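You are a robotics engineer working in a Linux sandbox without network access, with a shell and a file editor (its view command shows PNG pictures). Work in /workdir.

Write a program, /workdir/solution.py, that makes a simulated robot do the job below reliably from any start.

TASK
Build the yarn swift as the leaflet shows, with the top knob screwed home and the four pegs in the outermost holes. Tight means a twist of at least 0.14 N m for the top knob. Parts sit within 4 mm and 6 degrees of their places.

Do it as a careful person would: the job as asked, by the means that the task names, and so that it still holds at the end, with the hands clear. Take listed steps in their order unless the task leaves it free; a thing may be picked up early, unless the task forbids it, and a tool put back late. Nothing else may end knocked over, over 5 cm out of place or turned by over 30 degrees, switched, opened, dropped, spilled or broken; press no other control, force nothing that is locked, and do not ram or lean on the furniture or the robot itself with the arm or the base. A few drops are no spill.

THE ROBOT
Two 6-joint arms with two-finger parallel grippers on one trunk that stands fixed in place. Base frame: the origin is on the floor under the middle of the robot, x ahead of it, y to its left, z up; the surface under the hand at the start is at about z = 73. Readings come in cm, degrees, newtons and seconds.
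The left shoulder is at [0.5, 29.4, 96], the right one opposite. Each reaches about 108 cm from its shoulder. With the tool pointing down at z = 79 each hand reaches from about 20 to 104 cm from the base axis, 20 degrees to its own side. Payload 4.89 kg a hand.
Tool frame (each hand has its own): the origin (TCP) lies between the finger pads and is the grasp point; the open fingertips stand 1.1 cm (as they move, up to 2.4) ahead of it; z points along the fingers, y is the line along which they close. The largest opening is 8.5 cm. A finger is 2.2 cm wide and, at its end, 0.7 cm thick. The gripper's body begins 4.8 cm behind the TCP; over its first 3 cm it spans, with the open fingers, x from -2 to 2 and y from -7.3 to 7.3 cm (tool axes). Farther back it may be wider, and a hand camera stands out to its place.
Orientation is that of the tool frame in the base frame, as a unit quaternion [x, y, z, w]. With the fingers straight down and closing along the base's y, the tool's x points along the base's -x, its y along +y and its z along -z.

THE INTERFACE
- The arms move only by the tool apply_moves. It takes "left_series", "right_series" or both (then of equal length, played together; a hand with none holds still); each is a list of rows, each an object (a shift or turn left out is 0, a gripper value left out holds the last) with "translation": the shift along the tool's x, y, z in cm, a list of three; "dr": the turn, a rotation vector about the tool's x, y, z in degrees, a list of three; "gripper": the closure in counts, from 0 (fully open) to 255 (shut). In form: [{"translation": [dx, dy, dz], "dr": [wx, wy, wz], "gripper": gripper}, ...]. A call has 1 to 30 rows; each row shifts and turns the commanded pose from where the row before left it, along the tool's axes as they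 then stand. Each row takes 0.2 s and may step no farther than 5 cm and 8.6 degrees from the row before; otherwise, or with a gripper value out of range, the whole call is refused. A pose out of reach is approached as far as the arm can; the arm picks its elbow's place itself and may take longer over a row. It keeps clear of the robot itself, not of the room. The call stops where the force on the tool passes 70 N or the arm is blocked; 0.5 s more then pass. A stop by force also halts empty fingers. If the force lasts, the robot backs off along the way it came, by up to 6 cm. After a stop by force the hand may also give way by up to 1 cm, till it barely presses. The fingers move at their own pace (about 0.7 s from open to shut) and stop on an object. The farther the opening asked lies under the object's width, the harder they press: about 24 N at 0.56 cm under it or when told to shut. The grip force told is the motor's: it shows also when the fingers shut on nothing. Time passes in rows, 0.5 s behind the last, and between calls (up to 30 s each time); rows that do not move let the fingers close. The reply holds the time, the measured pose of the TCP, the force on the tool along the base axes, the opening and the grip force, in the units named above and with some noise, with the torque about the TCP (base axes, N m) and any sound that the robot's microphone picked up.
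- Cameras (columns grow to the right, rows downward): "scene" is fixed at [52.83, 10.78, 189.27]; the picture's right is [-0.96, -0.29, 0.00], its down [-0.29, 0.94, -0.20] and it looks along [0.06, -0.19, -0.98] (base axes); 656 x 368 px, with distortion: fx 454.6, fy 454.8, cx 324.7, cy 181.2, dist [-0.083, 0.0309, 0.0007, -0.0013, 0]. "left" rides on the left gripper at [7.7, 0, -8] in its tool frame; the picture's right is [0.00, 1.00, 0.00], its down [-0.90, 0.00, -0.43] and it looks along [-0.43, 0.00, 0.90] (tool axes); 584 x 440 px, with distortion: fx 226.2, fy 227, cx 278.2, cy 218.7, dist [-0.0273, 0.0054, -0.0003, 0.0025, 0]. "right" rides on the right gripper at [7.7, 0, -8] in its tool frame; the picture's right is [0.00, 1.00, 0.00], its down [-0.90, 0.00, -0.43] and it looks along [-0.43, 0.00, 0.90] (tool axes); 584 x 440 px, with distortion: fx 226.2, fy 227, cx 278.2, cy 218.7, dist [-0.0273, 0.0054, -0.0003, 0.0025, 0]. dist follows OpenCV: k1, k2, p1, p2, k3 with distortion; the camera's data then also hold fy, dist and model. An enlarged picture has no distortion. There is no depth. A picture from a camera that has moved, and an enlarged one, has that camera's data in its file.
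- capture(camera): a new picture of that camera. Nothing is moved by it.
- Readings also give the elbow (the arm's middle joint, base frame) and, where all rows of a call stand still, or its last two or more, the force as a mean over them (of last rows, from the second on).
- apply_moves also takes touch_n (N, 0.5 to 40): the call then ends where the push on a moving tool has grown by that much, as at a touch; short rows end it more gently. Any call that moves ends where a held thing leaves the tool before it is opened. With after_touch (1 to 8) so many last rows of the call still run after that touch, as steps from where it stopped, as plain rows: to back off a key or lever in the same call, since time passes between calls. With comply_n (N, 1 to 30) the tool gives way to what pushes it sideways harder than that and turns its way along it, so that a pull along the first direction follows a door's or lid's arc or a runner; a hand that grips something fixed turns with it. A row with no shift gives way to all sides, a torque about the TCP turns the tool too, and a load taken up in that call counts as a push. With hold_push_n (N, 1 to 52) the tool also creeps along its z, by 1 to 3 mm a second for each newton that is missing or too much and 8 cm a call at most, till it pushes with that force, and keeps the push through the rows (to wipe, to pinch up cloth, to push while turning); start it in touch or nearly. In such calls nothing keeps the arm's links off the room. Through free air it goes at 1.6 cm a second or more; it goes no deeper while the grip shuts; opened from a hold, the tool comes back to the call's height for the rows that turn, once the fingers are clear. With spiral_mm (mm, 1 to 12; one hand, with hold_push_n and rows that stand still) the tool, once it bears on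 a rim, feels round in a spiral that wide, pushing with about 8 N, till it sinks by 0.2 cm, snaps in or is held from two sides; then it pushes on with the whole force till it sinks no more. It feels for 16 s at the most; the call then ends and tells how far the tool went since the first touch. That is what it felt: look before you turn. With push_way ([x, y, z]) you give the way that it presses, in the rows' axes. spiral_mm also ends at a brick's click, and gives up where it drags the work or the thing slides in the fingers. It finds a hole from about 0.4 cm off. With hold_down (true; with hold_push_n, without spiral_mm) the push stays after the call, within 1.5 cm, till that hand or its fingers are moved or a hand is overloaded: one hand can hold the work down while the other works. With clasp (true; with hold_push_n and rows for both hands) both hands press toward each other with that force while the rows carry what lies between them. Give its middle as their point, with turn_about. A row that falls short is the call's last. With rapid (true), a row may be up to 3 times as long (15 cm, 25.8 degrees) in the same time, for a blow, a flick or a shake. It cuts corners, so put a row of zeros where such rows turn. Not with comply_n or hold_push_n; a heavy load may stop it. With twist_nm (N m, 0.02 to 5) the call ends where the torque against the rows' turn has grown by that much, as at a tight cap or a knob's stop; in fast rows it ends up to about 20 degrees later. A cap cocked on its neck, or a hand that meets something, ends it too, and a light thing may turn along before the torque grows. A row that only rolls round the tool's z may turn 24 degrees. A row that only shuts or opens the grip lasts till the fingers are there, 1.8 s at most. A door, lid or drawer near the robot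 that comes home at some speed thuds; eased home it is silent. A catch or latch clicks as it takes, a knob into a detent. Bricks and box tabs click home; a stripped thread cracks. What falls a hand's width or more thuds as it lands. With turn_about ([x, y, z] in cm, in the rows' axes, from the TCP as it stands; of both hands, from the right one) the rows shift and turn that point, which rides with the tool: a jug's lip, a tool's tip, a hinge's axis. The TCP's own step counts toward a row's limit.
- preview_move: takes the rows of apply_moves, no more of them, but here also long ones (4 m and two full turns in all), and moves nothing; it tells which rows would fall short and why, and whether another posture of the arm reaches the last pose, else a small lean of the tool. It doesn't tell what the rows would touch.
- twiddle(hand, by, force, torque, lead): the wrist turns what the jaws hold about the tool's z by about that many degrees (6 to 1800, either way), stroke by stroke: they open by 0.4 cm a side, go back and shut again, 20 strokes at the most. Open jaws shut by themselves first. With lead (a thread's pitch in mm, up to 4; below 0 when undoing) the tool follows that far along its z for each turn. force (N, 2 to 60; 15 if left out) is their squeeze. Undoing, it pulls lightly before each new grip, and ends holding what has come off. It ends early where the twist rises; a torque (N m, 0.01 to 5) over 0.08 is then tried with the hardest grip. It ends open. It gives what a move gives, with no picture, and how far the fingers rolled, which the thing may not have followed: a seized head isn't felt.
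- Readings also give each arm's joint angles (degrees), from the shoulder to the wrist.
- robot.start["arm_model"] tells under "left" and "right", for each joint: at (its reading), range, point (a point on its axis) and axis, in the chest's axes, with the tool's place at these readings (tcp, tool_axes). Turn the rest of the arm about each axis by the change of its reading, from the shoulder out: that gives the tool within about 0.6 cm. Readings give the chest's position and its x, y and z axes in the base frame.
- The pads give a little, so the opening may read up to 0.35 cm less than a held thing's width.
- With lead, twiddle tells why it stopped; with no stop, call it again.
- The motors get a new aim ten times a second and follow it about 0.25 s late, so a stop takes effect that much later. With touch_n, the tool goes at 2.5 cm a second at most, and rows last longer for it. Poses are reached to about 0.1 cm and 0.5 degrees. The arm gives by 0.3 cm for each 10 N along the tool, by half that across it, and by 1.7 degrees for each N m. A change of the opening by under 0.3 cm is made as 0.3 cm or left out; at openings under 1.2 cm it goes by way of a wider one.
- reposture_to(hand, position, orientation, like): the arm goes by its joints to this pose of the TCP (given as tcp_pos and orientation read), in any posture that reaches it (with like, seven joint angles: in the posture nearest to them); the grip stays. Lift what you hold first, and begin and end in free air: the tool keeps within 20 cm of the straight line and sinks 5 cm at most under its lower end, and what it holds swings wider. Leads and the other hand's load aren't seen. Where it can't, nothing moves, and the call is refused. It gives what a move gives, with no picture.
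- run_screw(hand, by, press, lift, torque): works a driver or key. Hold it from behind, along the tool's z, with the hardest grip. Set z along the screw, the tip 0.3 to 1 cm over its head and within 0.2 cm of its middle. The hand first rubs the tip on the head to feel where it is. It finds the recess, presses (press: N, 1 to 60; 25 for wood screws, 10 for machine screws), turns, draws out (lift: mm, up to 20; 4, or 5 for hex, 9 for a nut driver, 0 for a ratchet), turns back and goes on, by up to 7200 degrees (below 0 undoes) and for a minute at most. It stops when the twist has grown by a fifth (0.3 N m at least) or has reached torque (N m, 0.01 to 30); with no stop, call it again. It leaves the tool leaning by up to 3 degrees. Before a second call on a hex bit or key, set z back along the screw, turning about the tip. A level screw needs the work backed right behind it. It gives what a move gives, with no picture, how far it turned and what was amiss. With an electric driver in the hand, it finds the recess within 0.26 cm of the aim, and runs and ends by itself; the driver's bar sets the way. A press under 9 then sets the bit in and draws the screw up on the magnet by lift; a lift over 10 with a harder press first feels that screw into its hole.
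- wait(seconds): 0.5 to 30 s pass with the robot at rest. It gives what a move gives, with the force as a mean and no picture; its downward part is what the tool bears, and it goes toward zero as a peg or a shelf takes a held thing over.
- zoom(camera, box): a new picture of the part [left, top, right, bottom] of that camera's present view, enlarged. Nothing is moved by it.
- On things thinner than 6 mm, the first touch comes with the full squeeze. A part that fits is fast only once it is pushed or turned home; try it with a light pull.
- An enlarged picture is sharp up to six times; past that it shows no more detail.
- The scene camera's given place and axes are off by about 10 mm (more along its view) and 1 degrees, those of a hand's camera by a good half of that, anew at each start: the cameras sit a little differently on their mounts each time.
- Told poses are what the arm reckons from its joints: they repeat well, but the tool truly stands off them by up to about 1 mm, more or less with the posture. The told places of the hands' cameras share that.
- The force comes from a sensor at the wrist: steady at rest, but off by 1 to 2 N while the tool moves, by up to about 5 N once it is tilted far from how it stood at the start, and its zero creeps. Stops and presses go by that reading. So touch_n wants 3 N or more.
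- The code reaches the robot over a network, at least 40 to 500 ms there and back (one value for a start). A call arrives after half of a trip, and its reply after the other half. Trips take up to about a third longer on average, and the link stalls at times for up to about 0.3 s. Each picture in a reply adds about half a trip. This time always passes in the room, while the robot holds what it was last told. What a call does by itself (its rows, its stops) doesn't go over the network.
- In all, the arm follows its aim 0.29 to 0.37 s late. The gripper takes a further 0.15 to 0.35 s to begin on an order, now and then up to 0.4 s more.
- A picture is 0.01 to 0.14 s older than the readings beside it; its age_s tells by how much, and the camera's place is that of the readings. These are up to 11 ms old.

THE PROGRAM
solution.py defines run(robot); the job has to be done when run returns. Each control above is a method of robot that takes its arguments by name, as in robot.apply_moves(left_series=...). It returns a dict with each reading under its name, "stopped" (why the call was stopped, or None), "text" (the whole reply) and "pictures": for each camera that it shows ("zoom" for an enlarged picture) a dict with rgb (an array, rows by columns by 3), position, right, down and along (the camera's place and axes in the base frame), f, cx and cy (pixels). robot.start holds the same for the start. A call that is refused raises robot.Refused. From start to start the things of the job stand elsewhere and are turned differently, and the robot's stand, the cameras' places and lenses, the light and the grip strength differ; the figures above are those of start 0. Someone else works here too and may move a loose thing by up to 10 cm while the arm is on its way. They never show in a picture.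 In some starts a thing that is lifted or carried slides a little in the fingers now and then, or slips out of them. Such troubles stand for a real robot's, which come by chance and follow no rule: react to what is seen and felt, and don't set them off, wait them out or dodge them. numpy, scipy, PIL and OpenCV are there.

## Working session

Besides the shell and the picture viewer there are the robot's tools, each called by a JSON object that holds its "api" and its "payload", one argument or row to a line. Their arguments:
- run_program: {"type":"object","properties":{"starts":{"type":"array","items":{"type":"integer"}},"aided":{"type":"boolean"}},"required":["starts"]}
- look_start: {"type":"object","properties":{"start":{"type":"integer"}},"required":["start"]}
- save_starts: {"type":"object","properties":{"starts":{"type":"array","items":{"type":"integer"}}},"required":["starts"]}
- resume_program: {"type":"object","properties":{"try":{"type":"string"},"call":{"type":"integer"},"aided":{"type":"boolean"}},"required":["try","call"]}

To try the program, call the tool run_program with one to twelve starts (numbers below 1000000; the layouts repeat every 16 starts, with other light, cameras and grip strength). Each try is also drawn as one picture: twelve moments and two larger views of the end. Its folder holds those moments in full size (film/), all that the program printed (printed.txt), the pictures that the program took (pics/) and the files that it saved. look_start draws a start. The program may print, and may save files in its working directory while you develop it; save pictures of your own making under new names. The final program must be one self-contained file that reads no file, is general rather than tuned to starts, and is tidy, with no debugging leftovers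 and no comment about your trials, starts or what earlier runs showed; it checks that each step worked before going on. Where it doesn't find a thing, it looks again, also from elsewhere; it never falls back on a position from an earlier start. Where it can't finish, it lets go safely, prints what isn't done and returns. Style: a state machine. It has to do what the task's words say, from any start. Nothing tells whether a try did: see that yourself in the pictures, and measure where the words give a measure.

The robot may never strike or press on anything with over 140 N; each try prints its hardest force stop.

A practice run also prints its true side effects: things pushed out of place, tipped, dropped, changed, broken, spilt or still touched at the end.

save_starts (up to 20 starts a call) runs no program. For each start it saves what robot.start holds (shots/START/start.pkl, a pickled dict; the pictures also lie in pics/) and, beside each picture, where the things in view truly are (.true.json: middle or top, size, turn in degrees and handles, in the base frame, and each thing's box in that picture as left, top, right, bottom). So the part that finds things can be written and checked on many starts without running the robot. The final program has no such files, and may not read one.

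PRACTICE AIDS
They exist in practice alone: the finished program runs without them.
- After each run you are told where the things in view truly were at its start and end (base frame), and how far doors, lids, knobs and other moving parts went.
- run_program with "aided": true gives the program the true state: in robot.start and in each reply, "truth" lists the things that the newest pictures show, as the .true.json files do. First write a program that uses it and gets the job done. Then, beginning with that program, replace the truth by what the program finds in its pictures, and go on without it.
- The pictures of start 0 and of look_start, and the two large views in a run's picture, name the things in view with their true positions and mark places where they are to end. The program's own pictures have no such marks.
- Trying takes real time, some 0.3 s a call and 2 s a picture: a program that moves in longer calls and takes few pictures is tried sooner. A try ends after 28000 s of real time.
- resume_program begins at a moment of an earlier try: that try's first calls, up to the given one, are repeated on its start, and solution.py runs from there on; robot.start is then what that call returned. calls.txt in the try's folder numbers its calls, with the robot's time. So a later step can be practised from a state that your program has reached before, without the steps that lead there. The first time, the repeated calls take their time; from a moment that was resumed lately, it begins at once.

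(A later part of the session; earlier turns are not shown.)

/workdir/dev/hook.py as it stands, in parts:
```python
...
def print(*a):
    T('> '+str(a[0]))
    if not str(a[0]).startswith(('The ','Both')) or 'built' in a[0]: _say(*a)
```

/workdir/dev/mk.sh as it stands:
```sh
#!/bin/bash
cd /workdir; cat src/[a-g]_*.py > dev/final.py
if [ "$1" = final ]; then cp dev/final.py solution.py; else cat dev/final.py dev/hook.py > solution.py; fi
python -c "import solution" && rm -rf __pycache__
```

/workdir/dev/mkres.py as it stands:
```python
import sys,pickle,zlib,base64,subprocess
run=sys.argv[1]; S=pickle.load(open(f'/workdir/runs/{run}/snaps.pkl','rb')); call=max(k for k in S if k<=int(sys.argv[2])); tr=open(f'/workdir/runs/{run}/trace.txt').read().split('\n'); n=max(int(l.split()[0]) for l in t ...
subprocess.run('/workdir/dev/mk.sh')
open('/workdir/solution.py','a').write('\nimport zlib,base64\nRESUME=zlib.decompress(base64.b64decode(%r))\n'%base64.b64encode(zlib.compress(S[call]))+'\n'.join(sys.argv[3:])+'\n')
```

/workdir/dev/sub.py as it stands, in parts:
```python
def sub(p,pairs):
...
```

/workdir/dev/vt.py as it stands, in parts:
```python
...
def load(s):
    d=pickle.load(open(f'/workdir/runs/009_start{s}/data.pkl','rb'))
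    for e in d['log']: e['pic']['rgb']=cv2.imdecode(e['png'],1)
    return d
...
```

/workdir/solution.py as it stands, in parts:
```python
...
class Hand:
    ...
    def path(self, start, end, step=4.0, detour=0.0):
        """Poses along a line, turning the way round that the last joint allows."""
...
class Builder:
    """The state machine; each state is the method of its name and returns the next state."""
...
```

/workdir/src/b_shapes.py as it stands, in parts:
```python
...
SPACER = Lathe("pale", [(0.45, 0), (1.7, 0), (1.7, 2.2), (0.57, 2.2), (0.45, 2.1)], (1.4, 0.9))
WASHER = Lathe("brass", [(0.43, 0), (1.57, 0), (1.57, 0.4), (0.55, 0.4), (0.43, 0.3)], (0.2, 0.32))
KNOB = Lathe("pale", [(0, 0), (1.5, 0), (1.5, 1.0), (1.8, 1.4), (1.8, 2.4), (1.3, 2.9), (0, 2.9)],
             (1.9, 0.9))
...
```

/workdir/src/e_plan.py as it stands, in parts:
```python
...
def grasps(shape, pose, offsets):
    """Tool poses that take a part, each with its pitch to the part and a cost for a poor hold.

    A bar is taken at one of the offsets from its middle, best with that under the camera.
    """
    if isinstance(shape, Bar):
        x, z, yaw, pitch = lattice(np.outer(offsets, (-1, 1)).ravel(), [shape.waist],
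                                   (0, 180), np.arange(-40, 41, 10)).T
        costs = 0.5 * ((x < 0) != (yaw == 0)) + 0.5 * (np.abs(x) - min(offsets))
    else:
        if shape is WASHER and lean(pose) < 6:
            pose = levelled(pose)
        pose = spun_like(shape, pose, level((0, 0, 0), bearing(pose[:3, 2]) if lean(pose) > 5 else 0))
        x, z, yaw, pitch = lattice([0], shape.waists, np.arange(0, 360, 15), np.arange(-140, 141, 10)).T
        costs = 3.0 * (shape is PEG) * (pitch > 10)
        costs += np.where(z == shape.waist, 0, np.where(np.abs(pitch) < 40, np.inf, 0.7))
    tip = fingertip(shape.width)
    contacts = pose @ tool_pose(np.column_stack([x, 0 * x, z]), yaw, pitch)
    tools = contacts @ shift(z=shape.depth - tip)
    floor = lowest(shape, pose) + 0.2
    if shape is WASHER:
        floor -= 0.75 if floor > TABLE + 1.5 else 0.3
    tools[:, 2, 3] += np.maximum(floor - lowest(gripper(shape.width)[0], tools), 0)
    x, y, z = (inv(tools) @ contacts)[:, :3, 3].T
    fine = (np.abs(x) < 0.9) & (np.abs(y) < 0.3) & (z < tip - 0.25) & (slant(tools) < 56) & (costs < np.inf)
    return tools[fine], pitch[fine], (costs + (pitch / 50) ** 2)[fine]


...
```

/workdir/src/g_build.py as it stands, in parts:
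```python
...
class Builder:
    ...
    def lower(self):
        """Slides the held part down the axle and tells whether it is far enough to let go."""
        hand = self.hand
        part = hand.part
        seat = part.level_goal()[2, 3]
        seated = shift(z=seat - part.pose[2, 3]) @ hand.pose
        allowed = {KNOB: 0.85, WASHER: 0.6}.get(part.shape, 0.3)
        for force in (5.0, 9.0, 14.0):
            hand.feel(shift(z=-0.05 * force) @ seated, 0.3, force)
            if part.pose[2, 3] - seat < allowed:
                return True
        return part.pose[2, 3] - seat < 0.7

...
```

```bash
cd /workdir; python dev/mkres.py 038_start161 351 UNTIL=6 'PREP="pass"' LOSE=6; sed -n 395,412p runs/035_start161/calls.txt; cat runs/035_start161/printed.txt | head -14
```

```text
call 351
395 990.6 s zoom
396 994.3 s apply_moves
397 994.4 s zoom
398 1026.2 s apply_moves
399 1026.4 s zoom
400 1030.1 s apply_moves
401 1030.3 s zoom
402 1062.1 s apply_moves
403 1062.3 s zoom
404 1066.3 s apply_moves
405 1066.5 s zoom
406 1095.1 s apply_moves
The foot stands ready.
The cross foot is on.
The spacer is on.
The washer is on.
The lower arm is on.
The upper arm is on.
Setback in pick: the knob is not where it was.
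Setback in pick: no hand can take the knob.
Setback in pick: no hand can take the knob.
Setback in pick: no hand can take the knob.
Setback in pick: no hand can take the knob.
Setback in pick: no hand can take the knob.
Setback in pick: no hand can take the knob.
Setback in pick: no hand can take the knob.
```

{"api": "resume_program", "payload": {
  "try": "035_start161",
  "call": 406,
  "aided": true
}}

```text
start 161: the program ran to its end; ended at 1358 s after 112 calls; force stops 0; side effects: none; picture: runs/042_start161/film.png
truly, at the start (base frame, cm): swift foot middle [73.2, 18.2, 76.8], turned -14.0 degrees; cross foot middle [69.5, -16.2, 74.9], turned 0.0 degrees; spacer middle [52.9, -18.4, 74.7], turned -20.0 degrees; brass washer middle [67.5, -21.5, 74.9], turned -90.0 degrees; swift arm middle [70.1, 38.3, 75.5], turned 1.0 degrees; swift arm middle [75.0, 46.8, 75.5], turned 0.0 degrees; yarn peg middle [57.0, -27.0, 79.7], turned -90.0 degrees; yarn peg middle [63.0, -27.0, 79.7], turned -90.0 degrees; yarn peg middle [69.0, -27.0, 79.7], turned -90.0 degrees; yarn peg middle [75.0, -27.0, 79.7], turned -90.0 degrees; top knob middle [85.4, -26.7, 75.2], turned 46.0 degrees; parts board middle [69.5, -22.0, 74.3], turned -90.0 degrees; parts board middle [75.0, 43.5, 73.8], turned -90.0 degrees
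truly, at the end (base frame, cm): swift foot middle [69.2, 14.2, 76.8], turned -14.0 degrees; cross foot middle [69.2, 14.2, 74.1], turned -103.0 degrees; spacer middle [69.3, 14.2, 76.3], turned -64.0 degrees; brass washer middle [69.2, 14.2, 77.6], turned -97.0 degrees; swift arm middle [69.2, 14.2, 78.7], turned 32.0 degrees; swift arm middle [69.2, 14.2, 78.7], turned -58.0 degrees; yarn peg middle [57.1, -27.1, 79.7], turned -90.0 degrees; yarn peg middle [63.1, -27.1, 79.7], turned -90.0 degrees; yarn peg middle [69.1, -27.1, 79.7], turned -90.0 degrees; yarn peg middle [75.1, -27.1, 79.7], turned -90.0 degrees; top knob middle [69.2, 14.2, 81.6], turned 49.0 degrees; parts board middle [75.0, 43.5, 73.8], turned -90.0 degrees; leaflet middle [107.5, 11.0, 86.3], turned -90.0 degrees
t 1358 calls 113 cpu 29
```

```bash
cd /workdir; cut -c1-150 runs/042_start161/trace.txt | head -70
```

```text
  11  1118   ident top knob q0.50 at [90.95 -26.79 74.59] y1 l7.4 E[0.05 0.01 0.19] tl180; left 0
  11  1118 SEARCH knob -> CHOOSE
  15  1135   refit knob q0.73 at [90.97 -26.75 74.54] y-170 l179.2 E[0.07 0.05 0.14] tl180
  18  1152    apply r z79.28 F[0.3, -0.3, 1.9] w5.15 
  23  1158   refit knob q0.75 at [90.98 -26.75 74.49] y-169 l179.4 E[0.08 0.05 0.09] tl180
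  28  1166    apply r z75.74 F[1.1, 0.7, 1.6] w5.15 
  33  1173   took knob right ang [106.68 -39.58 -0.48] w3.56
  36  1176   hold knob q0.74 at [91.09 -26.94 78.35] y-73 l177.3 E[0.09 -0.14 -0.05] tl180 in [-1.01 0.01 0.68]
  36  1176 PICK knob -> SET_ASIDE
  38  1186    apply r z75.49 F[-2.9, -0.5, 1.0] w3.56 stopped in row 13 (right hand): the forc
  40  1189 SET_ASIDE knob -> CHOOSE
  45  1207   refit knob q0.79 at [71.97 -6.03 74.81] y123 l77.3 E[-0.03 0.07 0.01] tl78
  48  1220    apply l z79.70 F[2.5, 0.2, 0.5] w5.25 
  53  1226   refit knob q0.76 at [71.97 -6.04 74.81] y125 l77.4 E[-0.03 0.06 0.01] tl78
  58  1234    apply l z76.35 F[2.8, 0.5, 0.4] w5.25 
  63  1241   took knob left ang [117.02 -26.66 -14.46] w3.51
  66  1243   hold knob q0.79 at [72.13 -6.11 78.66] y74 l75.5 E[0.03 -0.01 -0.14] tl78 in [-1.40 -0.01 3.10]
  66  1243 PICK knob -> SET_ASIDE
  68  1254    apply l z76.26 F[0.9, -0.6, -0.8] w3.51 stopped in row 12 (left hand): the force
  70  1258 SET_ASIDE knob -> CHOOSE
  74  1266   refit knob q0.79 at [56.06 -5.75 74.49] y60 l0.2 E[-0.04 0.05 -0.01] tl0
  77  1275    apply l z79.89 F[1.6, -0.2, -0.2] w5.04 
  82  1280   refit knob q0.78 at [56.06 -5.77 74.48] y56 l0.2 E[-0.04 0.03 -0.02] tl0
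  87  1289    apply l z76.27 F[1.3, -0.4, 0.3] w5.04 
  92  1296   took knob left ang [150.20 0.20 -0.30] w3.51
  95  1298   hold knob q0.82 at [56.11 -5.73 78.38] y150 l0.2 E[0.01 0.07 -0.02] tl0 in [-0.02 0.02 3.43]
  95  1298 PICK knob -> PLACE
  98  1302   hold knob q0.82 at [69.25 14.26 84.97] y151 l0.2 E[0.05 0.06 -0.03] tl0 in [-0.05 0.03 3.40]
  98  1302   refit foot q0.79 at [69.22 14.23 76.75] y167 l0.1 E[0.02 0.03 -0.05] tl0 dy-0.4
 100  1302   hold knob q0.82 at [69.25 14.26 84.97] y151 l0.2 E[0.05 0.06 -0.03] tl0 in [-0.05 0.04 3.40]
 100  1302   refit foot q0.78 at [69.22 14.23 76.75] y167 l0.1 E[0.02 0.03 -0.05] tl0 dy-0.5
 103  1306   hold knob q0.83 at [69.20 14.17 82.68] y151 l0.2 E[0.00 0.07 -0.02] tl0 in [-0.02 0.01 3.41]
 103  1306   refit foot q0.81 at [69.22 14.21 76.75] y167 l0.1 E[0.02 0.01 -0.05] tl0 dy-0.4
 104  1308    apply l z83.63 F[1.0, -0.7, 0.4] w3.51 stopped in row 6 (left hand): the force 
 105  1350    twidd l z83.57 F[1.1, -0.3, -0.5] w5.25 
 106  1352 PLACE knob -> CHECK
 112  1358   refit foot q0.79 at [69.19 14.25 76.76] y166 l0.1 E[-0.01 0.05 -0.04] tl0 dy0.0
 112  1358   offset knob [-0.01 0.01 0.56] l0.1 y-0.0 at [69.20 14.24 81.57] y148 l0.2 E[0.00 0.04 -0.03] tl0
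 112  1358 > The knob is on.
 112  1358 CHECK knob -> CHOOSE
 112  1358 > t 1358 calls 113 cpu 29
```

```bash
cd /workdir; dev/mk.sh; cat >> solution.py <<'E'
UNTIL=6
_pick=Builder.pick
def _p(s):
    r=_pick(s); s.stumbles=6; return r
Builder.pick=_p
E
python -c "import solution"; rm -rf __pycache__
```

```text
(no output)
```

{"api": "run_program", "payload": {
  "starts": [8,5,14],
  "aided": true
}}

```text
start 8: the program ran to its end; ended at 954 s after 453 calls; force stops 0; side effects: none; picture: runs/043_start8/film.png
truly, at the start (base frame, cm): swift foot middle [75.3, -1.8, 76.8], turned -152.0 degrees; cross foot middle [48.3, -21.7, 74.9], turned -45.0 degrees; spacer middle [33.6, -28.7, 74.6], turned 139.0 degrees; brass washer middle [43.1, -24.0, 74.9], turned -135.0 degrees; swift arm middle [96.1, 15.8, 75.5], turned -30.0 degrees; swift arm middle [99.4, 21.5, 75.5], turned -30.0 degrees; yarn peg middle [31.8, -20.5, 79.7], turned -135.0 degrees; yarn peg middle [36.1, -24.7, 79.7], turned -135.0 degrees; yarn peg middle [40.3, -29.0, 79.7], turned -135.0 degrees; yarn peg middle [44.5, -33.2, 79.7], turned -135.0 degrees; top knob middle [54.9, -41.1, 74.8], turned 29.0 degrees; parts board middle [44.2, -25.8, 74.3], turned -135.0 degrees; leaflet middle [81.7, -29.8, 86.3], turned -140.0 degrees; parts board middle [97.8, 18.7, 73.8], turned -120.0 degrees
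truly, at the end (base frame, cm): swift foot middle [69.1, 4.2, 76.8], turned -142.0 degrees; cross foot middle [69.1, 4.2, 74.1], turned -52.0 degrees; spacer middle [69.1, 4.2, 76.3], turned 147.0 degrees; swift arm middle [69.1, 4.2, 78.7], turned -97.0 degrees; swift arm middle [69.1, 4.2, 78.7], turned -7.0 degrees; yarn peg middle [31.8, -20.5, 79.7], turned -135.0 degrees; yarn peg middle [36.1, -24.7, 79.7], turned -135.0 degrees; yarn peg middle [40.3, -29.0, 79.7], turned -135.0 degrees; yarn peg middle [44.6, -33.2, 79.7], turned -135.0 degrees; top knob middle [69.1, 4.2, 81.6], turned 171.0 degrees; leaflet middle [81.7, -29.8, 86.3], turned -140.0 degrees; parts board middle [44.2, -25.8, 74.3], turned -135.0 degrees; parts board middle [97.8, 18.7, 73.8], turned -120.0 degrees
t 954 calls 454 cpu 133

start 5: the program ran to its end; ended at 986 s after 505 calls; force stops 0; side effects: none; picture: runs/043_start5/film.png
truly, at the start (base frame, cm): swift foot middle [67.4, 5.3, 76.8], turned -68.0 degrees; cross foot middle [50.5, -5.6, 74.9], turned -51.0 degrees; spacer middle [38.4, 6.2, 74.6], turned -175.0 degrees; brass washer middle [45.2, -7.4, 74.9], turned -141.0 degrees; swift arm middle [88.5, 30.8, 75.5], turned -59.0 degrees; swift arm middle [94.2, 34.3, 75.5], turned -59.0 degrees; yarn peg middle [34.3, -2.7, 79.7], turned -141.0 degrees; yarn peg middle [38.1, -7.4, 79.7], turned -141.0 degrees; yarn peg middle [41.8, -12.0, 79.7], turned -141.0 degrees; yarn peg middle [45.6, -16.7, 79.7], turned -141.0 degrees; top knob middle [49.3, -22.2, 75.2], turned 166.0 degrees; parts board middle [46.0, -9.2, 74.3], turned -141.0 degrees; leaflet middle [87.2, -13.9, 86.3], turned -128.0 degrees; parts board middle [91.4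, 32.6, 73.8], turned -149.0 degrees
truly, at the end (base frame, cm): swift foot middle [61.5, 9.3, 76.8], turned -49.0 degrees; cross foot middle [61.5, 9.3, 74.1], turned -138.0 degrees; spacer middle [61.5, 9.2, 76.3], turned 169.0 degrees; brass washer middle [61.5, 9.2, 77.6], turned -146.0 degrees; swift arm middle [61.5, 9.3, 78.7], turned -4.0 degrees; swift arm middle [61.5, 9.2, 78.7], turned -94.0 degrees; yarn peg middle [34.3, -2.6, 79.7], turned -141.0 degrees; yarn peg middle [38.1, -7.3, 79.7], turned -141.0 degrees; yarn peg middle [41.9, -11.9, 79.7], turned -141.0 degrees; yarn peg middle [45.6, -16.6, 79.7], turned -141.0 degrees; top knob middle [61.5, 9.3, 81.6], turned -18.0 degrees; parts board middle [46.0, -9.2, 74.3], turned -141.0 degrees; leaflet middle [87.2, -13.9, 86.3], turned -128.0 degrees; parts board middle [91.4, 32.6, 73.8], turned -149.0 degrees
Setback in place: the washer slipped out of the fingers.
Setback in place: the left hand fell short.
t 986 calls 506 cpu 136

start 14: the program ran to its end; ended at 984 s after 390 calls; force stops 0; side effects: none; picture: runs/043_start14/film.png
truly, at the start (base frame, cm): swift foot middle [70.5, -1.0, 76.8], turned -48.0 degrees; cross foot middle [47.8, -11.2, 74.8], turned 124.0 degrees; spacer middle [59.7, -33.8, 74.7], turned 139.0 degrees; brass washer middle [46.7, -20.5, 74.9], turned -135.0 degrees; swift arm middle [92.6, 18.0, 75.5], turned -48.0 degrees; swift arm middle [97.5, 22.4, 75.5], turned -48.0 degrees; yarn peg middle [35.4, -17.0, 79.7], turned -135.0 degrees; yarn peg middle [39.6, -21.2, 79.7], turned -135.0 degrees; yarn peg middle [43.8, -25.5, 79.7], turned -135.0 degrees; yarn peg middle [48.1, -29.7, 79.7], turned -135.0 degrees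; top knob middle [57.7, -24.9, 75.2], turned -54.0 degrees; parts board middle [47.7, -22.3, 74.3], turned -135.0 degrees
truly, at the end (base frame, cm): swift foot middle [70.6, -1.0, 76.8], turned -48.0 degrees; cross foot middle [70.6, -1.0, 74.1], turned 43.0 degrees; spacer middle [70.6, -1.0, 76.3], turned 138.0 degrees; brass washer middle [70.6, -1.0, 77.6], turned -104.0 degrees; swift arm middle [70.6, -1.0, 78.7], turned 177.0 degrees; swift arm middle [70.6, -1.0, 78.7], turned -93.0 degrees; yarn peg middle [35.4, -17.0, 79.7], turned -135.0 degrees; yarn peg middle [39.6, -21.2, 79.7], turned -135.0 degrees; yarn peg middle [43.8, -25.5, 79.7], turned -135.0 degrees; yarn peg middle [48.1, -29.7, 79.7], turned -135.0 degrees; top knob middle [70.6, -1.0, 81.6], turned 121.0 degrees; parts board middle [95.0, 20.2, 73.8], turned -138.0 degrees; leaflet middle [95.6, -25.8, 86.3], turned -143.0 degrees; parts board middle [47.7, -22.3, 74.3], turned -135.0 degrees
t 983 calls 391 cpu 109
```

```bash
cd /workdir; grep -n "Setback" runs/043_start5/trace.txt; awk '/The spacer is on/{p=1} /The washer is on/{print; exit} p' runs/043_start5/trace.txt | cut -c1-150
```

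```text
72: 243   505 > Setback in place: the washer slipped out of the fingers.
154: 448   852 > Setback in place: the left hand fell short.
 215   430 > The spacer is on.
 215   430 CHECK spacer -> CHOOSE
 219   449   refit washer q0.71 at [45.08 -7.30 74.92] y-6 l2.5 E[-0.12 0.10 0.02] tl0
 223   478    apply r z80.34 F[0.3, -1.1, 0.7] w4.72 
 228   483   refit washer q0.59 at [45.14 -7.29 75.05] y-1 l2.0 E[-0.06 0.11 0.15] tl0
 233   491    apply r z76.91 F[0.2, -1.1, 0.4] w4.72 
 238   498   took washer right ang [-150.26 19.75 -0.12] w3.07
 241   500   hold washer q0.68 at [45.09 -7.20 78.69] y-150 l2.0 E[0.09 0.10 -0.21] tl0 in [-0.29 0.00 2.64]
 241   500 PICK washer -> PLACE
 242   502    apply r z83.27 F[-0.1, -0.9, 0.6] w0.00 stopped in row 6 (right hand): the held 
 243   505  ! place: the washer slipped out of the fingers
 243   505 > Setback in place: the washer slipped out of the fingers.
 243   505 RECOVER washer -> CHOOSE
 254   530   ident brass washer q0.60 at [49.19 -3.28 74.00] y-6 l7.5 E[-0.11 0.12 -0.00] tl0; left 0
 254   530 SEARCH washer -> CHOOSE
 259   551   refit washer q0.71 at [49.36 -3.31 74.07] y-2 l0.3 E[0.06 0.09 0.07] tl0
 262   566    apply r z79.63 F[0.3, -0.1, 0.7] w4.56 
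 267   571   refit washer q0.71 at [49.35 -3.31 74.07] y-0 l1.0 E[0.05 0.09 0.07] tl0
 272   582    apply r z75.98 F[0.4, -0.3, 1.1] w4.56 stopped in row 21 (right hand): the forc
 273   583   took washer right ang [180.00 -0.23 0.00] w3.07
 276   586   hold washer q0.72 at [49.52 -3.22 77.63] y180 l3.2 E[0.22 0.08 -0.17] tl0 in [-0.16 0.06 2.54]
 276   586 PICK washer -> PLACE
 281   594   hold washer q0.71 at [61.09 9.37 84.11] y177 l3.1 E[-0.01 0.07 0.11] tl3 in [0.05 0.05 2.25]
 281   594   refit foot q0.62 at [61.33 9.41 76.99] y132 l0.1 E[-0.07 0.11 0.19] tl0 dy0.0
 285   596   hold washer q0.69 at [61.27 9.36 83.99] y177 l0.2 E[-0.03 0.06 0.19] tl0 in [0.07 0.03 2.25]
 285   596   refit foot q0.64 at [61.30 9.41 76.95] y132 l0.0 E[-0.10 0.11 0.15] tl0 dy0.0
 288   596   hold washer q0.70 at [61.27 9.36 83.99] y177 l0.2 E[-0.03 0.06 0.19] tl0 in [0.07 0.03 2.25]
 288   596   refit foot q0.64 at [61.31 9.40 76.95] y132 l0.0 E[-0.09 0.10 0.15] tl0 dy0.1
 292   600   hold washer q0.71 at [61.34 9.52 81.64] y177 l0.0 E[-0.06 0.12 0.14] tl0 in [0.07 0.07 2.19]
 292   600   refit foot q0.66 at [61.33 9.43 77.01] y132 l0.1 E[-0.07 0.13 0.21] tl0 dy0.1
 296   602   hold washer q0.71 at [61.36 9.41 81.71] y177 l0.3 E[-0.04 0.11 0.11] tl0 in [0.08 0.08 2.22]
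 296   602   refit foot q0.65 at [61.36 9.37 76.98] y132 l0.2 E[-0.04 0.07 0.18] tl0 dy0.1
 298   611    apply r z79.77 F[0.5, -0.5, 1.2] w3.04 stopped in row 14 (right hand): the forc
 300   615 PLACE washer -> CHECK
 306   621   refit foot q0.73 at [61.38 9.39 76.85] y132 l0.0 E[-0.02 0.09 0.05] tl0 dy0.1
 306   621   offset washer [-0.04 -0.01 -0.01] l2.5 y0.0 at [61.41 9.40 77.63] y170 l2.5 E[0.01 0.10 0.03] tl0
 306   621 > The washer is on.
```

```bash
cd /workdir; grep -H "slipped" runs/0[2-4]*/printed.txt | sed 's/printed.txt//' | awk -F: '{print $1, $3}' | uniq -c; ls -d runs/0[2-4]* | wc -l; grep -h "hold washer" runs/0[2-4]*/trace.txt | grep " E\[" | awk '{print}' | wc -l; for r in runs/03[013]* runs/043*; do [ -f $r/trace.txt ] && (echo -n "$r "; grep -A1 "took washer" $r/trace.txt | head -2 | sed 's/.*took washer//; s/.*hold washer q[0-9.]* at \[[^]]*\]//' | tr '\n' ' '; echo); done
```

```text
      1 runs/021_start116/  the upper arm slipped out of the fingers.
      1 runs/032_start130/  the peg in the lower arm slipped out of the fingers.
      1 runs/032_start133/  the cross foot slipped out of the fingers.
      1 runs/032_start133/  the upper arm slipped out of the fingers.
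      1 runs/032_start136/  the lower arm slipped out of the fingers.
      1 runs/032_start141/  the peg in the lower arm slipped out of the fingers.
      3 runs/035_start168/  the washer slipped out of the fingers.
      1 runs/035_start169/  the peg in the upper arm slipped out of the fingers.
      1 runs/036_start168/  the spacer slipped out of the fingers.
      1 runs/043_start5/  the washer slipped out of the fingers.
59
94
runs/030_start120 
runs/031_start114 
runs/033_start144  left ang [15.19 -11.99 -0.49] w3.04  y15 l0.5 E[-0.00 0.03 -0.02] tl1 in [0.03 -0.02 2.33] 
runs/033_start145  left ang [105.08 -11.91 0.27] w3.18  y105 l0.3 E[-0.00 -0.15 -0.11] tl0 in [-0.01 0.00 2.31] 
runs/033_start147  left ang [14.95 -11.75 -0.43] w3.12  y15 l0.9 E[0.05 0.03 -0.08] tl0 in [0.02 0.01 2.35] 
runs/033_start148  left ang [14.99 -11.80 -0.77] w3.12  y15 l1.3 E[-0.19 -0.09 -0.11] tl0 in [-0.05 0.03 2.44] 
runs/033_start149  left ang [60.02 -11.78 -0.89] w3.18  264   566   DROP washer at [45.31 -7.49 74.73] 
runs/033_start151  left ang [15.11 -12.04 -0.84] w3.04  y15 l1.4 E[-0.18 0.01 -0.18] tl0 in [-0.03 -0.00 2.56] 
runs/033_start152  left ang [59.78 -12.16 0.50] w3.20  y60 l0.8 E[-0.02 -0.05 0.11] tl0 in [-0.00 0.08 2.24] 
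runs/033_start153  left ang [105.22 -11.07 0.50] w3.19  y105 l0.6 E[0.06 -0.08 -0.12] tl0 in [-0.04 0.05 2.35] 
runs/033_start154  left ang [59.79 -11.49 1.44] w3.19  y60 l1.4 E[-0.02 -0.04 0.00] tl0 in [0.04 -0.01 2.22] 
runs/033_start156  left ang [15.31 -9.40 -1.05] w3.15  y15 l1.4 E[-0.03 -0.01 -0.08] tl0 in [-0.12 0.03 2.34] 
runs/033_start157  left ang [45.01 -10.17 -0.26] w3.08  y45 l1.5 E[-0.19 -0.14 -0.19] tl0 in [-0.16 0.00 2.59] 
runs/033_start159  left ang [60.07 -12.60 -1.61] w3.20  y60 l1.5 E[0.04 -0.06 -0.07] tl0 in [0.07 0.04 2.37] 
runs/043_start14  left ang [15.02 -10.44 -0.13] w3.13  y15 l1.5 E[-0.10 0.04 -0.14] tl0 in [-0.03 -0.01 2.40] 
runs/043_start5  right ang [-150.26 19.75 -0.12] w3.07  y-150 l2.0 E[0.09 0.10 -0.21] tl0 in [-0.29 0.00 2.64] 
runs/043_start8  left ang [15.34 -9.95 0.07] w3.12  y15 l0.3 E[-0.16 -0.10 0.12] tl0 in [-0.03 0.07 2.24] 
```

```bash
cd /workdir; awk '/The upper arm is on/{p=1} p' runs/043_start5/trace.txt | cut -c1-150 | head -24; grep -n "hold upper\|took upper" runs/043_start5/trace.txt | head -3;  sed -n 146,160p runs/043_start5/trace.txt | cut -c1-150
```

```text
 407   788 > The upper arm is on.
 407   788 CHECK upper arm -> CHOOSE
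 412   802   refit knob q0.75 at [49.32 -22.09 75.28] y-4 l0.1 E[0.02 0.01 0.08] tl0
 415   810    apply r z80.58 F[0.7, -0.5, 1.1] w5.15 
 420   816   refit knob q0.71 at [49.32 -22.10 75.31] y-1 l0.2 E[0.02 0.00 0.11] tl0
 425   823    apply r z77.17 F[0.5, -0.3, 0.8] w5.15 
 430   830   took knob right ang [165.07 0.03 -0.23] w3.60
 433   832   hold knob q0.73 at [49.39 -22.04 79.30] y165 l0.3 E[0.09 0.06 -0.00] tl0 in [-0.11 0.03 3.26]
 433   832 PICK knob -> PLACE
 439   845   hold knob q0.67 at [61.38 9.32 84.92] y162 l0.1 E[0.08 0.02 -0.08] tl0 in [-0.13 0.06 3.31]
 439   845   refit foot q0.62 at [61.51 9.34 76.59] y132 l0.0 E[0.11 0.04 -0.21] tl0 dy-0.2
 442   845   hold knob q0.67 at [61.38 9.32 84.92] y162 l0.1 E[0.08 0.02 -0.08] tl0 in [-0.13 0.06 3.31]
 442   845   refit foot q0.63 at [61.49 9.34 76.61] y132 l0.0 E[0.09 0.04 -0.19] tl0 dy-0.2
 446   849   hold knob q0.64 at [61.50 9.36 82.63] y162 l0.1 E[0.10 0.06 0.03] tl0 in [-0.12 0.03 3.24]
 446   849   refit foot q0.63 at [61.48 9.33 76.68] y132 l0.1 E[0.08 0.03 -0.12] tl0 dy-0.2
 448   852  ! place: the left hand fell short
 448   852 > Setback in place: the left hand fell short.
 448   852 RECOVER knob -> SET_ASIDE
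 451   865    apply r z76.35 F[0.4, -0.3, 1.9] w3.52 stopped in row 12 (right hand): the forc
 453   869 SET_ASIDE knob -> CHOOSE
 459   883   refit knob q0.76 at [55.88 -29.94 74.56] y150 l0.1 E[0.08 0.06 0.06] tl0
 462   894    apply r z79.89 F[0.5, 0.2, 0.9] w5.28 
 465   897   refit knob q0.78 at [55.88 -29.93 74.56] y154 l0.1 E[0.08 0.07 0.06] tl0
 467   901    apply r z76.37 F[0.1, -0.3, 0.9] w5.28 
124: 379   744   took upper  left ang [-59.08 -0.08 0.61] w3.01
125: 382   747   hold upper  q0.82 at [94.12 34.21 79.40] y121 l0.8 E[-0.08 -0.09 0.00] tl180 dy-0.2 in [4.49 0.01 2.64]
127: 388   761   hold upper  q0.76 at [61.29 9.40 84.31] y87 l1.4 E[-0.11 0.00 0.11] tl178 dy-0.4 in [4.46 0.04 2.81]
 433   832 PICK knob -> PLACE
 439   845   hold knob q0.67 at [61.38 9.32 84.92] y162 l0.1 E[0.08 0.02 -0.08] tl0 in [-0.13 0.06 3.31]
 439   845   refit foot q0.62 at [61.51 9.34 76.59] y132 l0.0 E[0.11 0.04 -0.21] tl0 dy-0.2
 442   845   hold knob q0.67 at [61.38 9.32 84.92] y162 l0.1 E[0.08 0.02 -0.08] tl0 in [-0.13 0.06 3.31]
 442   845   refit foot q0.63 at [61.49 9.34 76.61] y132 l0.0 E[0.09 0.04 -0.19] tl0 dy-0.2
 446   849   hold knob q0.64 at [61.50 9.36 82.63] y162 l0.1 E[0.10 0.06 0.03] tl0 in [-0.12 0.03 3.24]
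 446   849   refit foot q0.63 at [61.48 9.33 76.68] y132 l0.1 E[0.08 0.03 -0.12] tl0 dy-0.2
 448   852  ! place: the left hand fell short
 448   852 > Setback in place: the left hand fell short.
 448   852 RECOVER knob -> SET_ASIDE
 451   865    apply r z76.35 F[0.4, -0.3, 1.9] w3.52 stopped in row 12 (right hand): the forc
 453   869 SET_ASIDE knob -> CHOOSE
 459   883   refit knob q0.76 at [55.88 -29.94 74.56] y150 l0.1 E[0.08 0.06 0.06] tl0
 462   894    apply r z79.89 F[0.5, 0.2, 0.9] w5.28 
 465   897   refit knob q0.78 at [55.88 -29.93 74.56] y154 l0.1 E[0.08 0.07 0.06] tl0
```

```bash
cd /workdir; python - <<'E'
import pickle,glob,numpy as np
L=sum((pickle.load(open(f,'rb')) for f in sorted(glob.glob('runs/043_start5/log*.pkl'))),[])
for i in list(range(434,438))+list(range(446,456)):
    n,k,r=L[i]
    if n=='apply_moves':
        print(i,n,{a:len(b) if isinstance(b,list) else b for a,b in k.items()},r['stopped'],'L',r['left_tcp_pos'],r['left_joint angles'],'R',r['right_tcp_pos'])
print(L[448][2]['text'][:700])
print(L[447][2]['text'][:300])
E
grep -l "slipped" runs/*_start5/printed.txt runs/*_start21/printed.txt; ls -d runs/*_start5
```

```text
434 apply_moves {'right_series': 18} None L [34.19, 58.05, 108.16] [-54.0, -27.7, 0.0, 119.6, 92.1, 90.0, -54.4] R [61.26, 9.3, 86.79]
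435 apply_moves {'left_series': 30} None L [47.49, 5.61, 90.56] [46.5, 30.9, 0.0, 125.8, 195.5, 139.8, -136.6] R [61.25, 9.3, 86.79]
436 apply_moves {'left_series': 3} None L [47.51, 5.62, 90.54] [46.5, 31.0, 0.0, 125.8, 195.7, 139.7, -136.6] R [61.26, 9.3, 86.78]
447 apply_moves {'left_series': 30} None L [47.45, 5.63, 103.8] [46.4, 13.0, 0.0, 122.1, 174.4, 139.4, -137.3] R [61.38, 9.38, 84.44]
448 apply_moves {'left_series': 13} None L [47.46, 5.61, 103.78] [46.5, 13.0, 0.0, 122.2, 174.6, 139.4, -137.3] R [61.39, 9.38, 84.43]
449 apply_moves {'right_series': 30} None L [47.46, 5.6, 103.78] [46.5, 13.0, 0.0, 122.1, 174.6, 139.4, -137.3] R [55.77, -29.88, 89.3]
450 apply_moves {'right_series': 6} None L [47.48, 5.6, 103.78] [46.4, 13.0, 0.0, 122.1, 174.6, 139.4, -137.3] R [55.75, -29.93, 79.29]
451 apply_moves {'right_series': 14, 'touch_n': 5.0} stopped in row 12 (right hand): the force on the tool changed by as much as was asked; the commanded pose now lies on the row's line, as far along as the tool got L [47.47, 5.61, 103.78] [46.5, 13.0, 0.0, 122.1, 174.6, 139.4, -137.3] R [55.84, -29.95, 76.35]
452 apply_moves {'right_series': 3} None L [47.47, 5.6, 103.78] [46.5, 13.0, 0.0, 122.1, 174.6, 139.4, -137.3] R [55.83, -29.95, 76.35]
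453 apply_moves {'right_series': 6} None L [47.47, 5.6, 103.78] [46.5, 13.0, 0.0, 122.1, 174.6, 139.4, -137.3] R [55.87, -29.95, 80.36]
454 apply_moves {'left_series': 30} None L [34.0, 58.02, 107.98] [-54.5, -27.8, 0.0, 119.8, 92.0, 89.8, -54.7] R [55.88, -29.95, 80.36]
455 apply_moves {'left_series': 3} None L [34.01, 58.0, 107.97] [-54.3, -27.8, 0.0, 119.9, 92.0, 89.9, -54.1] R [55.87, -29.96, 80.36]
t: 852.1
left_tcp_pos: [47.46, 5.61, 103.78]
left_orientation: [0.86, 0.113, 0.494, -0.065]
left_contact_force: [1.0, 0.7, -0.2]
left_torque: [-0.04, 0.01, -0.11]
left_grip_width: 4.45
left_gripper_force: 0.0
left_joint angles: [46.5, 13.0, 0.0, 122.2, 174.6, 139.4, -137.3]
left_elbow: [12.11, 34.6, 137.38]
left hand out of reach, approached as far as the arm can: row 1 (row 1: the arm would meet the other arm; short by 1.9 cm and 6.0 degrees)
right_tcp_pos: [61.39, 9.38, 84.43]
right_orientation: [0.156, 0.988, 0.0, -0.003]
right_contact_force: [0.4, -0.5, 0.9]
right_torque: [0.09, 0.03, -0.01]
right_grip_width: 3.52
right_gripper_force: 26.9
right_joint angles: [32.5, 44.0, 0.0, 73.2, 117.
t: 851.2
left_tcp_pos: [47.45, 5.63, 103.8]
left_orientation: [0.86, 0.113, 0.494, -0.065]
left_contact_force: [0.8, 0.6, -0.1]
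left_torque: [-0.03, -0.01, -0.1]
left_grip_width: 4.45
left_gripper_force: 0.0
left_joint angles: [46.4, 13.0, 0.0, 122.1, 174.4, 139.4, -137.3]
left_elbow: [12.11, 34.6, 
runs/043_start5/printed.txt
runs/009_start5
runs/043_start5grep: runs/*_start21/printed.txt: No such file or directory
```

```bash
cd /workdir; python - <<'E'
import sys; sys.path.insert(0,'dev')
from sub import sub
sub('src/b_shapes.py',[("(0.43, 0.3)], (0.2, 0.32))","(0.43, 0.3)], (0.2, 0.5))")])
sub('src/e_plan.py',[("floor -= 0.75 if floor","floor -= 0.9 if floor")])
sub('src/g_build.py',[("allowed = {KNOB: 0.85, WASHER: 0.6}.get(part.shape, 0.3)","allowed = 0.85 if part.shape in (WASHER, KNOB) else 0.3")])
E
dev/mk.sh; echo UNTIL=3 >> solution.py
```

```text
(no output)
```

{"api": "run_program", "payload": {
  "starts": [5,168,151,157,2,10],
  "aided": true
}}

```text
start 5: the program ran to its end; ended at 557 s after 261 calls; force stops 0; side effects: none; picture: runs/044_start5/film.png
truly, at the start (base frame, cm): swift foot middle [67.4, 5.3, 76.8], turned -68.0 degrees; cross foot middle [50.5, -5.6, 74.9], turned -51.0 degrees; spacer middle [38.4, 6.2, 74.6], turned -175.0 degrees; brass washer middle [45.2, -7.4, 74.9], turned -141.0 degrees; swift arm middle [88.5, 30.8, 75.5], turned -59.0 degrees; swift arm middle [94.2, 34.3, 75.5], turned -59.0 degrees; yarn peg middle [34.3, -2.7, 79.7], turned -141.0 degrees; yarn peg middle [38.1, -7.4, 79.7], turned -141.0 degrees; yarn peg middle [41.8, -12.0, 79.7], turned -141.0 degrees; yarn peg middle [45.6, -16.7, 79.7], turned -141.0 degrees; top knob middle [49.3, -22.2, 75.2], turned 166.0 degrees; parts board middle [46.0, -9.2, 74.3], turned -141.0 degrees; leaflet middle [87.2, -13.9, 86.3], turned -128.0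 degrees; parts board middle [91.4, 32.6, 73.8], turned -149.0 degrees
truly, at the end (base frame, cm): swift foot middle [60.2, 9.4, 76.8], turned -54.0 degrees; cross foot middle [60.2, 9.4, 74.1], turned 36.0 degrees; spacer middle [60.2, 9.5, 76.3], turned 177.0 degrees; brass washer middle [60.2, 9.4, 77.6], turned 117.0 degrees; swift arm middle [88.5, 30.8, 75.5], turned -59.0 degrees; swift arm middle [94.2, 34.3, 75.5], turned -59.0 degrees; yarn peg middle [38.1, -7.2, 79.7], turned -141.0 degrees; yarn peg middle [41.9, -11.8, 79.7], turned -141.0 degrees; yarn peg middle [45.7, -16.4, 79.7], turned -141.0 degrees; top knob middle [49.3, -22.0, 75.2], turned 166.0 degrees; parts board middle [46.0, -9.0, 74.3], turned -141.0 degrees; leaflet middle [87.2, -13.9, 86.3], turned -128.0 degrees
Setback in site: something is in the way above the foot.
t 557 calls 262 cpu 117

start 168: the program ran to its end; ended at 628 s after 268 calls; force stops 0; side effects: none; picture: runs/044_start168/film.png
truly, at the start (base frame, cm): swift foot middle [75.3, -1.8, 76.8], turned -152.0 degrees; cross foot middle [48.3, -21.7, 74.9], turned -45.0 degrees; spacer middle [33.6, -28.7, 74.6], turned 139.0 degrees; brass washer middle [43.1, -24.0, 74.9], turned -135.0 degrees; swift arm middle [96.1, 15.8, 75.5], turned -30.0 degrees; swift arm middle [99.4, 21.5, 75.5], turned -30.0 degrees; yarn peg middle [31.8, -20.5, 79.7], turned -135.0 degrees; yarn peg middle [36.1, -24.7, 79.7], turned -135.0 degrees; yarn peg middle [40.3, -29.0, 79.7], turned -135.0 degrees; yarn peg middle [44.5, -33.2, 79.7], turned -135.0 degrees; top knob middle [54.9, -41.1, 74.8], turned 29.0 degrees; parts board middle [44.2, -25.8, 74.3], turned -135.0 degrees; leaflet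 middle [81.7, -29.8, 86.3], turned -140.0 degrees
truly, at the end (base frame, cm): swift foot middle [71.6, 4.5, 76.8], turned -152.0 degrees; cross foot middle [71.5, 4.5, 74.1], turned -62.0 degrees; spacer middle [71.6, 4.4, 76.3], turned 142.0 degrees; brass washer middle [71.6, 4.5, 77.6], turned -102.0 degrees; swift arm middle [96.1, 15.8, 75.5], turned -30.0 degrees; swift arm middle [99.4, 21.5, 75.5], turned -30.0 degrees; yarn peg middle [31.8, -20.5, 79.7], turned -135.0 degrees; yarn peg middle [36.1, -24.7, 79.7], turned -135.0 degrees; yarn peg middle [40.3, -29.0, 79.7], turned -135.0 degrees; yarn peg middle [44.5, -33.2, 79.7], turned -135.0 degrees; top knob middle [54.9, -41.1, 74.8], turned 29.0 degrees; parts board middle [97.8, 18.7, 73.8], turned -120.0 degrees; leaflet middle [81.7, -29.8, 86.3], turned -140.0 degrees
t 627 calls 269 cpu 119

start 151: the program ran to its end; ended at 626 s after 288 calls; force stops 0; side effects: swift board r is still touched; picture: runs/044_start151/film.png
truly, at the start (base frame, cm): swift foot middle [71.7, -7.1, 76.8], turned -57.0 degrees; cross foot middle [46.9, -31.1, 74.9], turned -39.0 degrees; spacer middle [32.0, -25.7, 74.9], turned -35.0 degrees; brass washer middle [42.0, -34.0, 74.9], turned -129.0 degrees; swift arm middle [88.4, 6.0, 75.5], turned -35.0 degrees; swift arm middle [92.2, 11.4, 75.5], turned -35.0 degrees; yarn peg middle [30.4, -31.7, 79.7], turned -129.0 degrees; yarn peg middle [35.0, -35.5, 79.7], turned -129.0 degrees; yarn peg middle [39.7, -39.2, 79.7], turned -129.0 degrees; yarn peg middle [44.4, -43.0, 79.7], turned -129.0 degrees; top knob middle [50.1, -47.8, 75.2], turned -73.0 degrees; parts board middle [43.2, -35.6, 74.3], turned -129.0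 degrees; leaflet middle [83.6, -38.1, 86.3], turned -131.0 degrees
truly, at the end (base frame, cm): swift foot middle [69.7, -2.9, 76.8], turned -47.0 degrees; cross foot middle [69.7, -2.9, 74.1], turned 43.0 degrees; spacer middle [69.7, -2.8, 76.3], turned -11.0 degrees; brass washer middle [69.7, -2.7, 83.9], turned -115.0 degrees; swift arm middle [88.4, 6.0, 75.5], turned -35.0 degrees; swift arm middle [92.2, 11.4, 75.5], turned -35.0 degrees; yarn peg middle [57.8, -3.4, 88.4], turned -115.0 degrees; yarn peg middle [63.2, -5.9, 88.4], turned -115.0 degrees; yarn peg middle [68.6, -8.5, 88.5], turned -115.0 degrees; yarn peg middle [74.1, -11.0, 88.6], turned -115.0 degrees; top knob middle [80.9, -14.3, 84.2], turned -59.0 degrees; parts board middle [71.4, -4.0, 83.3], turned -115.0 degrees; parts board middle [90.3, 8.7, 73.8], turned -125.0 degrees; leaflet middle [83.6, -38.1, 86.3], turned -131.0 degrees
Setback in pick: the spacer slipped out of the fingers.
Setback in place: the foot is not where it was.
Setback in search: the swift is not to be seen.
Setback in search: the swift is not to be seen.
     ~~~~~~^^^^^^^^^^^^^^^^^^^^^^^^^^^
  File "solution.py", line 1473, in handy
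    return part.base is None or self.carrying_grasp(part).hand
                                ~~~~~~~~~~~~~~~~~~~^^^^^^
  File "solution.py", line 1301, in carrying_grasp
    return self.grasp(part, part.goal() @ spins(part.shape), square=part.shape is KNOB)
                            ~~~~~~~~~^^
  File "solution.py", line 1008, in goal
    return levelled(self.base.pose @ self.seat @ shift(z=self.entry)) @ shift(z=-self.entry)
                    ~~~~~~~~~~~~~~~^~~~~~~~~~~
ValueError: matmul: Input operand 0 does not have enough dimensions (has 0, gufunc core with signature (n?,k),(k,m?)->(n?,m?) requires 1)

t 626 calls 289 cpu 112

start 157: the program ran to its end; ended at 563 s after 271 calls; force stops 0; side effects: none; picture: runs/044_start157/film.png
truly, at the start (base frame, cm): swift foot middle [49.0, 50.9, 76.8], turned -141.0 degrees; cross foot middle [45.5, 15.1, 74.9], turned -5.0 degrees; spacer middle [28.1, 10.5, 74.6], turned 83.0 degrees; brass washer middle [43.1, 10.0, 74.9], turned -95.0 degrees; swift arm middle [52.4, 74.5, 75.5], turned 5.0 degrees; swift arm middle [51.9, 81.1, 75.5], turned 5.0 degrees; yarn peg middle [32.1, 5.4, 79.7], turned -95.0 degrees; yarn peg middle [38.1, 4.9, 79.7], turned -95.0 degrees; yarn peg middle [44.1, 4.3, 79.7], turned -95.0 degrees; yarn peg middle [50.1, 3.8, 79.7], turned -95.0 degrees; top knob middle [60.8, -1.3, 74.9], turned 171.0 degrees; parts board middle [45.0, 9.3, 74.3], turned -95.0 degrees
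truly, at the end (base frame, cm): swift foot middle [49.0, 55.0, 76.8], turned -116.0 degrees; cross foot middle [49.0, 55.0, 74.1], turned -26.0 degrees; spacer middle [49.0, 55.0, 76.3], turned 79.0 degrees; brass washer middle [49.0, 55.0, 77.6], turned -36.0 degrees; swift arm middle [52.4, 74.5, 75.5], turned 5.0 degrees; swift arm middle [51.9, 81.1, 75.5], turned 5.0 degrees; yarn peg middle [32.2, 5.3, 79.7], turned -94.0 degrees; yarn peg middle [38.1, 4.8, 79.7], turned -94.0 degrees; yarn peg middle [44.1, 4.4, 79.7], turned -94.0 degrees; yarn peg middle [50.1, 3.9, 79.7], turned -94.0 degrees; top knob middle [60.8, -1.2, 74.8], turned 170.0 degrees; parts board middle [52.2, 77.8, 73.8], turned -85.0 degrees; leaflet middle [79.7, 33.4, 86.3], turned -101.0 degrees
t 563 calls 272 cpu 107

start 2: the program ran to its end; ended at 514 s after 231 calls; force stops 0; side effects: swift board r is still touched; picture: runs/044_start2/film.png
truly, at the start (base frame, cm): swift foot middle [75.5, 18.3, 76.8], turned 155.0 degrees; cross foot middle [48.4, -6.0, 74.9], turned -43.0 degrees; spacer middle [36.2, -3.0, 74.9], turned -133.0 degrees; brass washer middle [43.3, -8.6, 74.9], turned -133.0 degrees; swift arm middle [89.9, 30.8, 75.5], turned -62.0 degrees; swift arm middle [95.7, 33.9, 75.5], turned -62.0 degrees; yarn peg middle [31.9, -5.5, 79.7], turned -133.0 degrees; yarn peg middle [36.3, -9.6, 79.7], turned -133.0 degrees; yarn peg middle [40.7, -13.6, 79.7], turned -133.0 degrees; yarn peg middle [45.1, -17.7, 79.7], turned -133.0 degrees; top knob middle [53.1, -26.2, 74.9], turned -156.0 degrees; leaflet middle [83.0, -21.0, 86.3], turned -123.0 degrees; parts board middle [92.8, 32.3, 73.8], turned -152.0 degrees; parts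 board middle [44.4, -10.3, 74.3], turned -133.0 degrees
truly, at the end (base frame, cm): swift foot middle [71.4, 20.2, 76.8], turned 140.0 degrees; cross foot middle [71.4, 20.2, 74.1], turned -130.0 degrees; brass washer middle [71.4, 20.3, 83.7], turned -97.0 degrees; swift arm middle [89.9, 30.8, 75.5], turned -62.0 degrees; swift arm middle [95.7, 33.9, 75.5], turned -62.0 degrees; yarn peg middle [60.2, 16.0, 88.3], turned -97.0 degrees; yarn peg middle [66.1, 15.3, 88.4], turned -97.0 degrees; yarn peg middle [72.1, 14.5, 88.4], turned -97.0 degrees; yarn peg middle [78.0, 13.8, 88.5], turned -97.0 degrees; top knob middle [53.4, -28.4, 74.8], turned -145.0 degrees; parts board middle [73.3, 19.5, 83.1], turned -97.0 degrees; parts board middle [92.8, 32.3, 73.8], turned -152.0 degrees; leaflet middle [83.0, -21.0, 86.3], turned -123.0 degrees
Setback in place: the foot is not where it was.
Setback in search: the swift is not to be seen.
Setback in search: the swift is not to be seen.
     ~~~~~~^^^^^^^^^^^^^^^^^^^^^^^^^^^
  File "solution.py", line 1473, in handy
    return part.base is None or self.carrying_grasp(part).hand
                                ~~~~~~~~~~~~~~~~~~~^^^^^^
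  File "solution.py", line 1301, in carrying_grasp
    return self.grasp(part, part.goal() @ spins(part.shape), square=part.shape is KNOB)
                            ~~~~~~~~~^^
  File "solution.py", line 1008, in goal
    return levelled(self.base.pose @ self.seat @ shift(z=self.entry)) @ shift(z=-self.entry)
                    ~~~~~~~~~~~~~~~^~~~~~~~~~~
ValueError: matmul: Input operand 0 does not have enough dimensions (has 0, gufunc core with signature (n?,k),(k,m?)->(n?,m?) requires 1)

t 513 calls 232 cpu 109

start 10: the program ran to its end; ended at 556 s after 252 calls; force stops 0; side effects: none; picture: runs/044_start10/film.png
truly, at the start (base frame, cm): swift foot middle [58.4, -5.3, 76.8], turned 92.0 degrees; cross foot middle [44.7, -16.7, 74.9], turned -51.0 degrees; spacer middle [34.3, -14.3, 74.9], turned 41.0 degrees; brass washer middle [39.3, -18.5, 74.9], turned -141.0 degrees; swift arm middle [84.5, 17.2, 75.5], turned -31.0 degrees; swift arm middle [89.8, 20.7, 75.5], turned -32.0 degrees; yarn peg middle [28.4, -13.8, 79.7], turned -141.0 degrees; yarn peg middle [32.2, -18.5, 79.7], turned -141.0 degrees; yarn peg middle [35.9, -23.1, 79.7], turned -141.0 degrees; yarn peg middle [39.7, -27.8, 79.7], turned -141.0 degrees; top knob middle [43.4, -24.3, 75.2], turned 143.0 degrees; leaflet middle [81.5, -29.8, 86.3], turned -125.0 degrees; parts board middle [88.1, 17.9, 73.8], turned -122.0 degrees; parts board middle [40.2, -20.4, 74.3], turned -141.0 degrees
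truly, at the end (base frame, cm): swift foot middle [58.4, -3.2, 76.8], turned 77.0 degrees; cross foot middle [58.4, -3.2, 74.1], turned -12.0 degrees; spacer middle [58.5, -3.2, 76.3], turned 43.0 degrees; brass washer middle [58.5, -3.2, 77.6], turned -126.0 degrees; swift arm middle [84.5, 17.2, 75.5], turned -31.0 degrees; swift arm middle [89.8, 20.7, 75.5], turned -32.0 degrees; yarn peg middle [28.4, -13.8, 79.7], turned -141.0 degrees; yarn peg middle [32.2, -18.5, 79.7], turned -141.0 degrees; yarn peg middle [35.9, -23.1, 79.7], turned -141.0 degrees; yarn peg middle [39.7, -27.8, 79.7], turned -141.0 degrees; top knob middle [43.4, -24.3, 75.2], turned 143.0 degrees; parts board middle [40.1, -20.4, 74.3], turned -141.0 degrees; parts board middle [88.1, 17.9, 73.8], turned -122.0 degrees; leaflet middle [81.5, -29.8, 86.3], turned -125.0 degrees
t 556 calls 253 cpu 118
```

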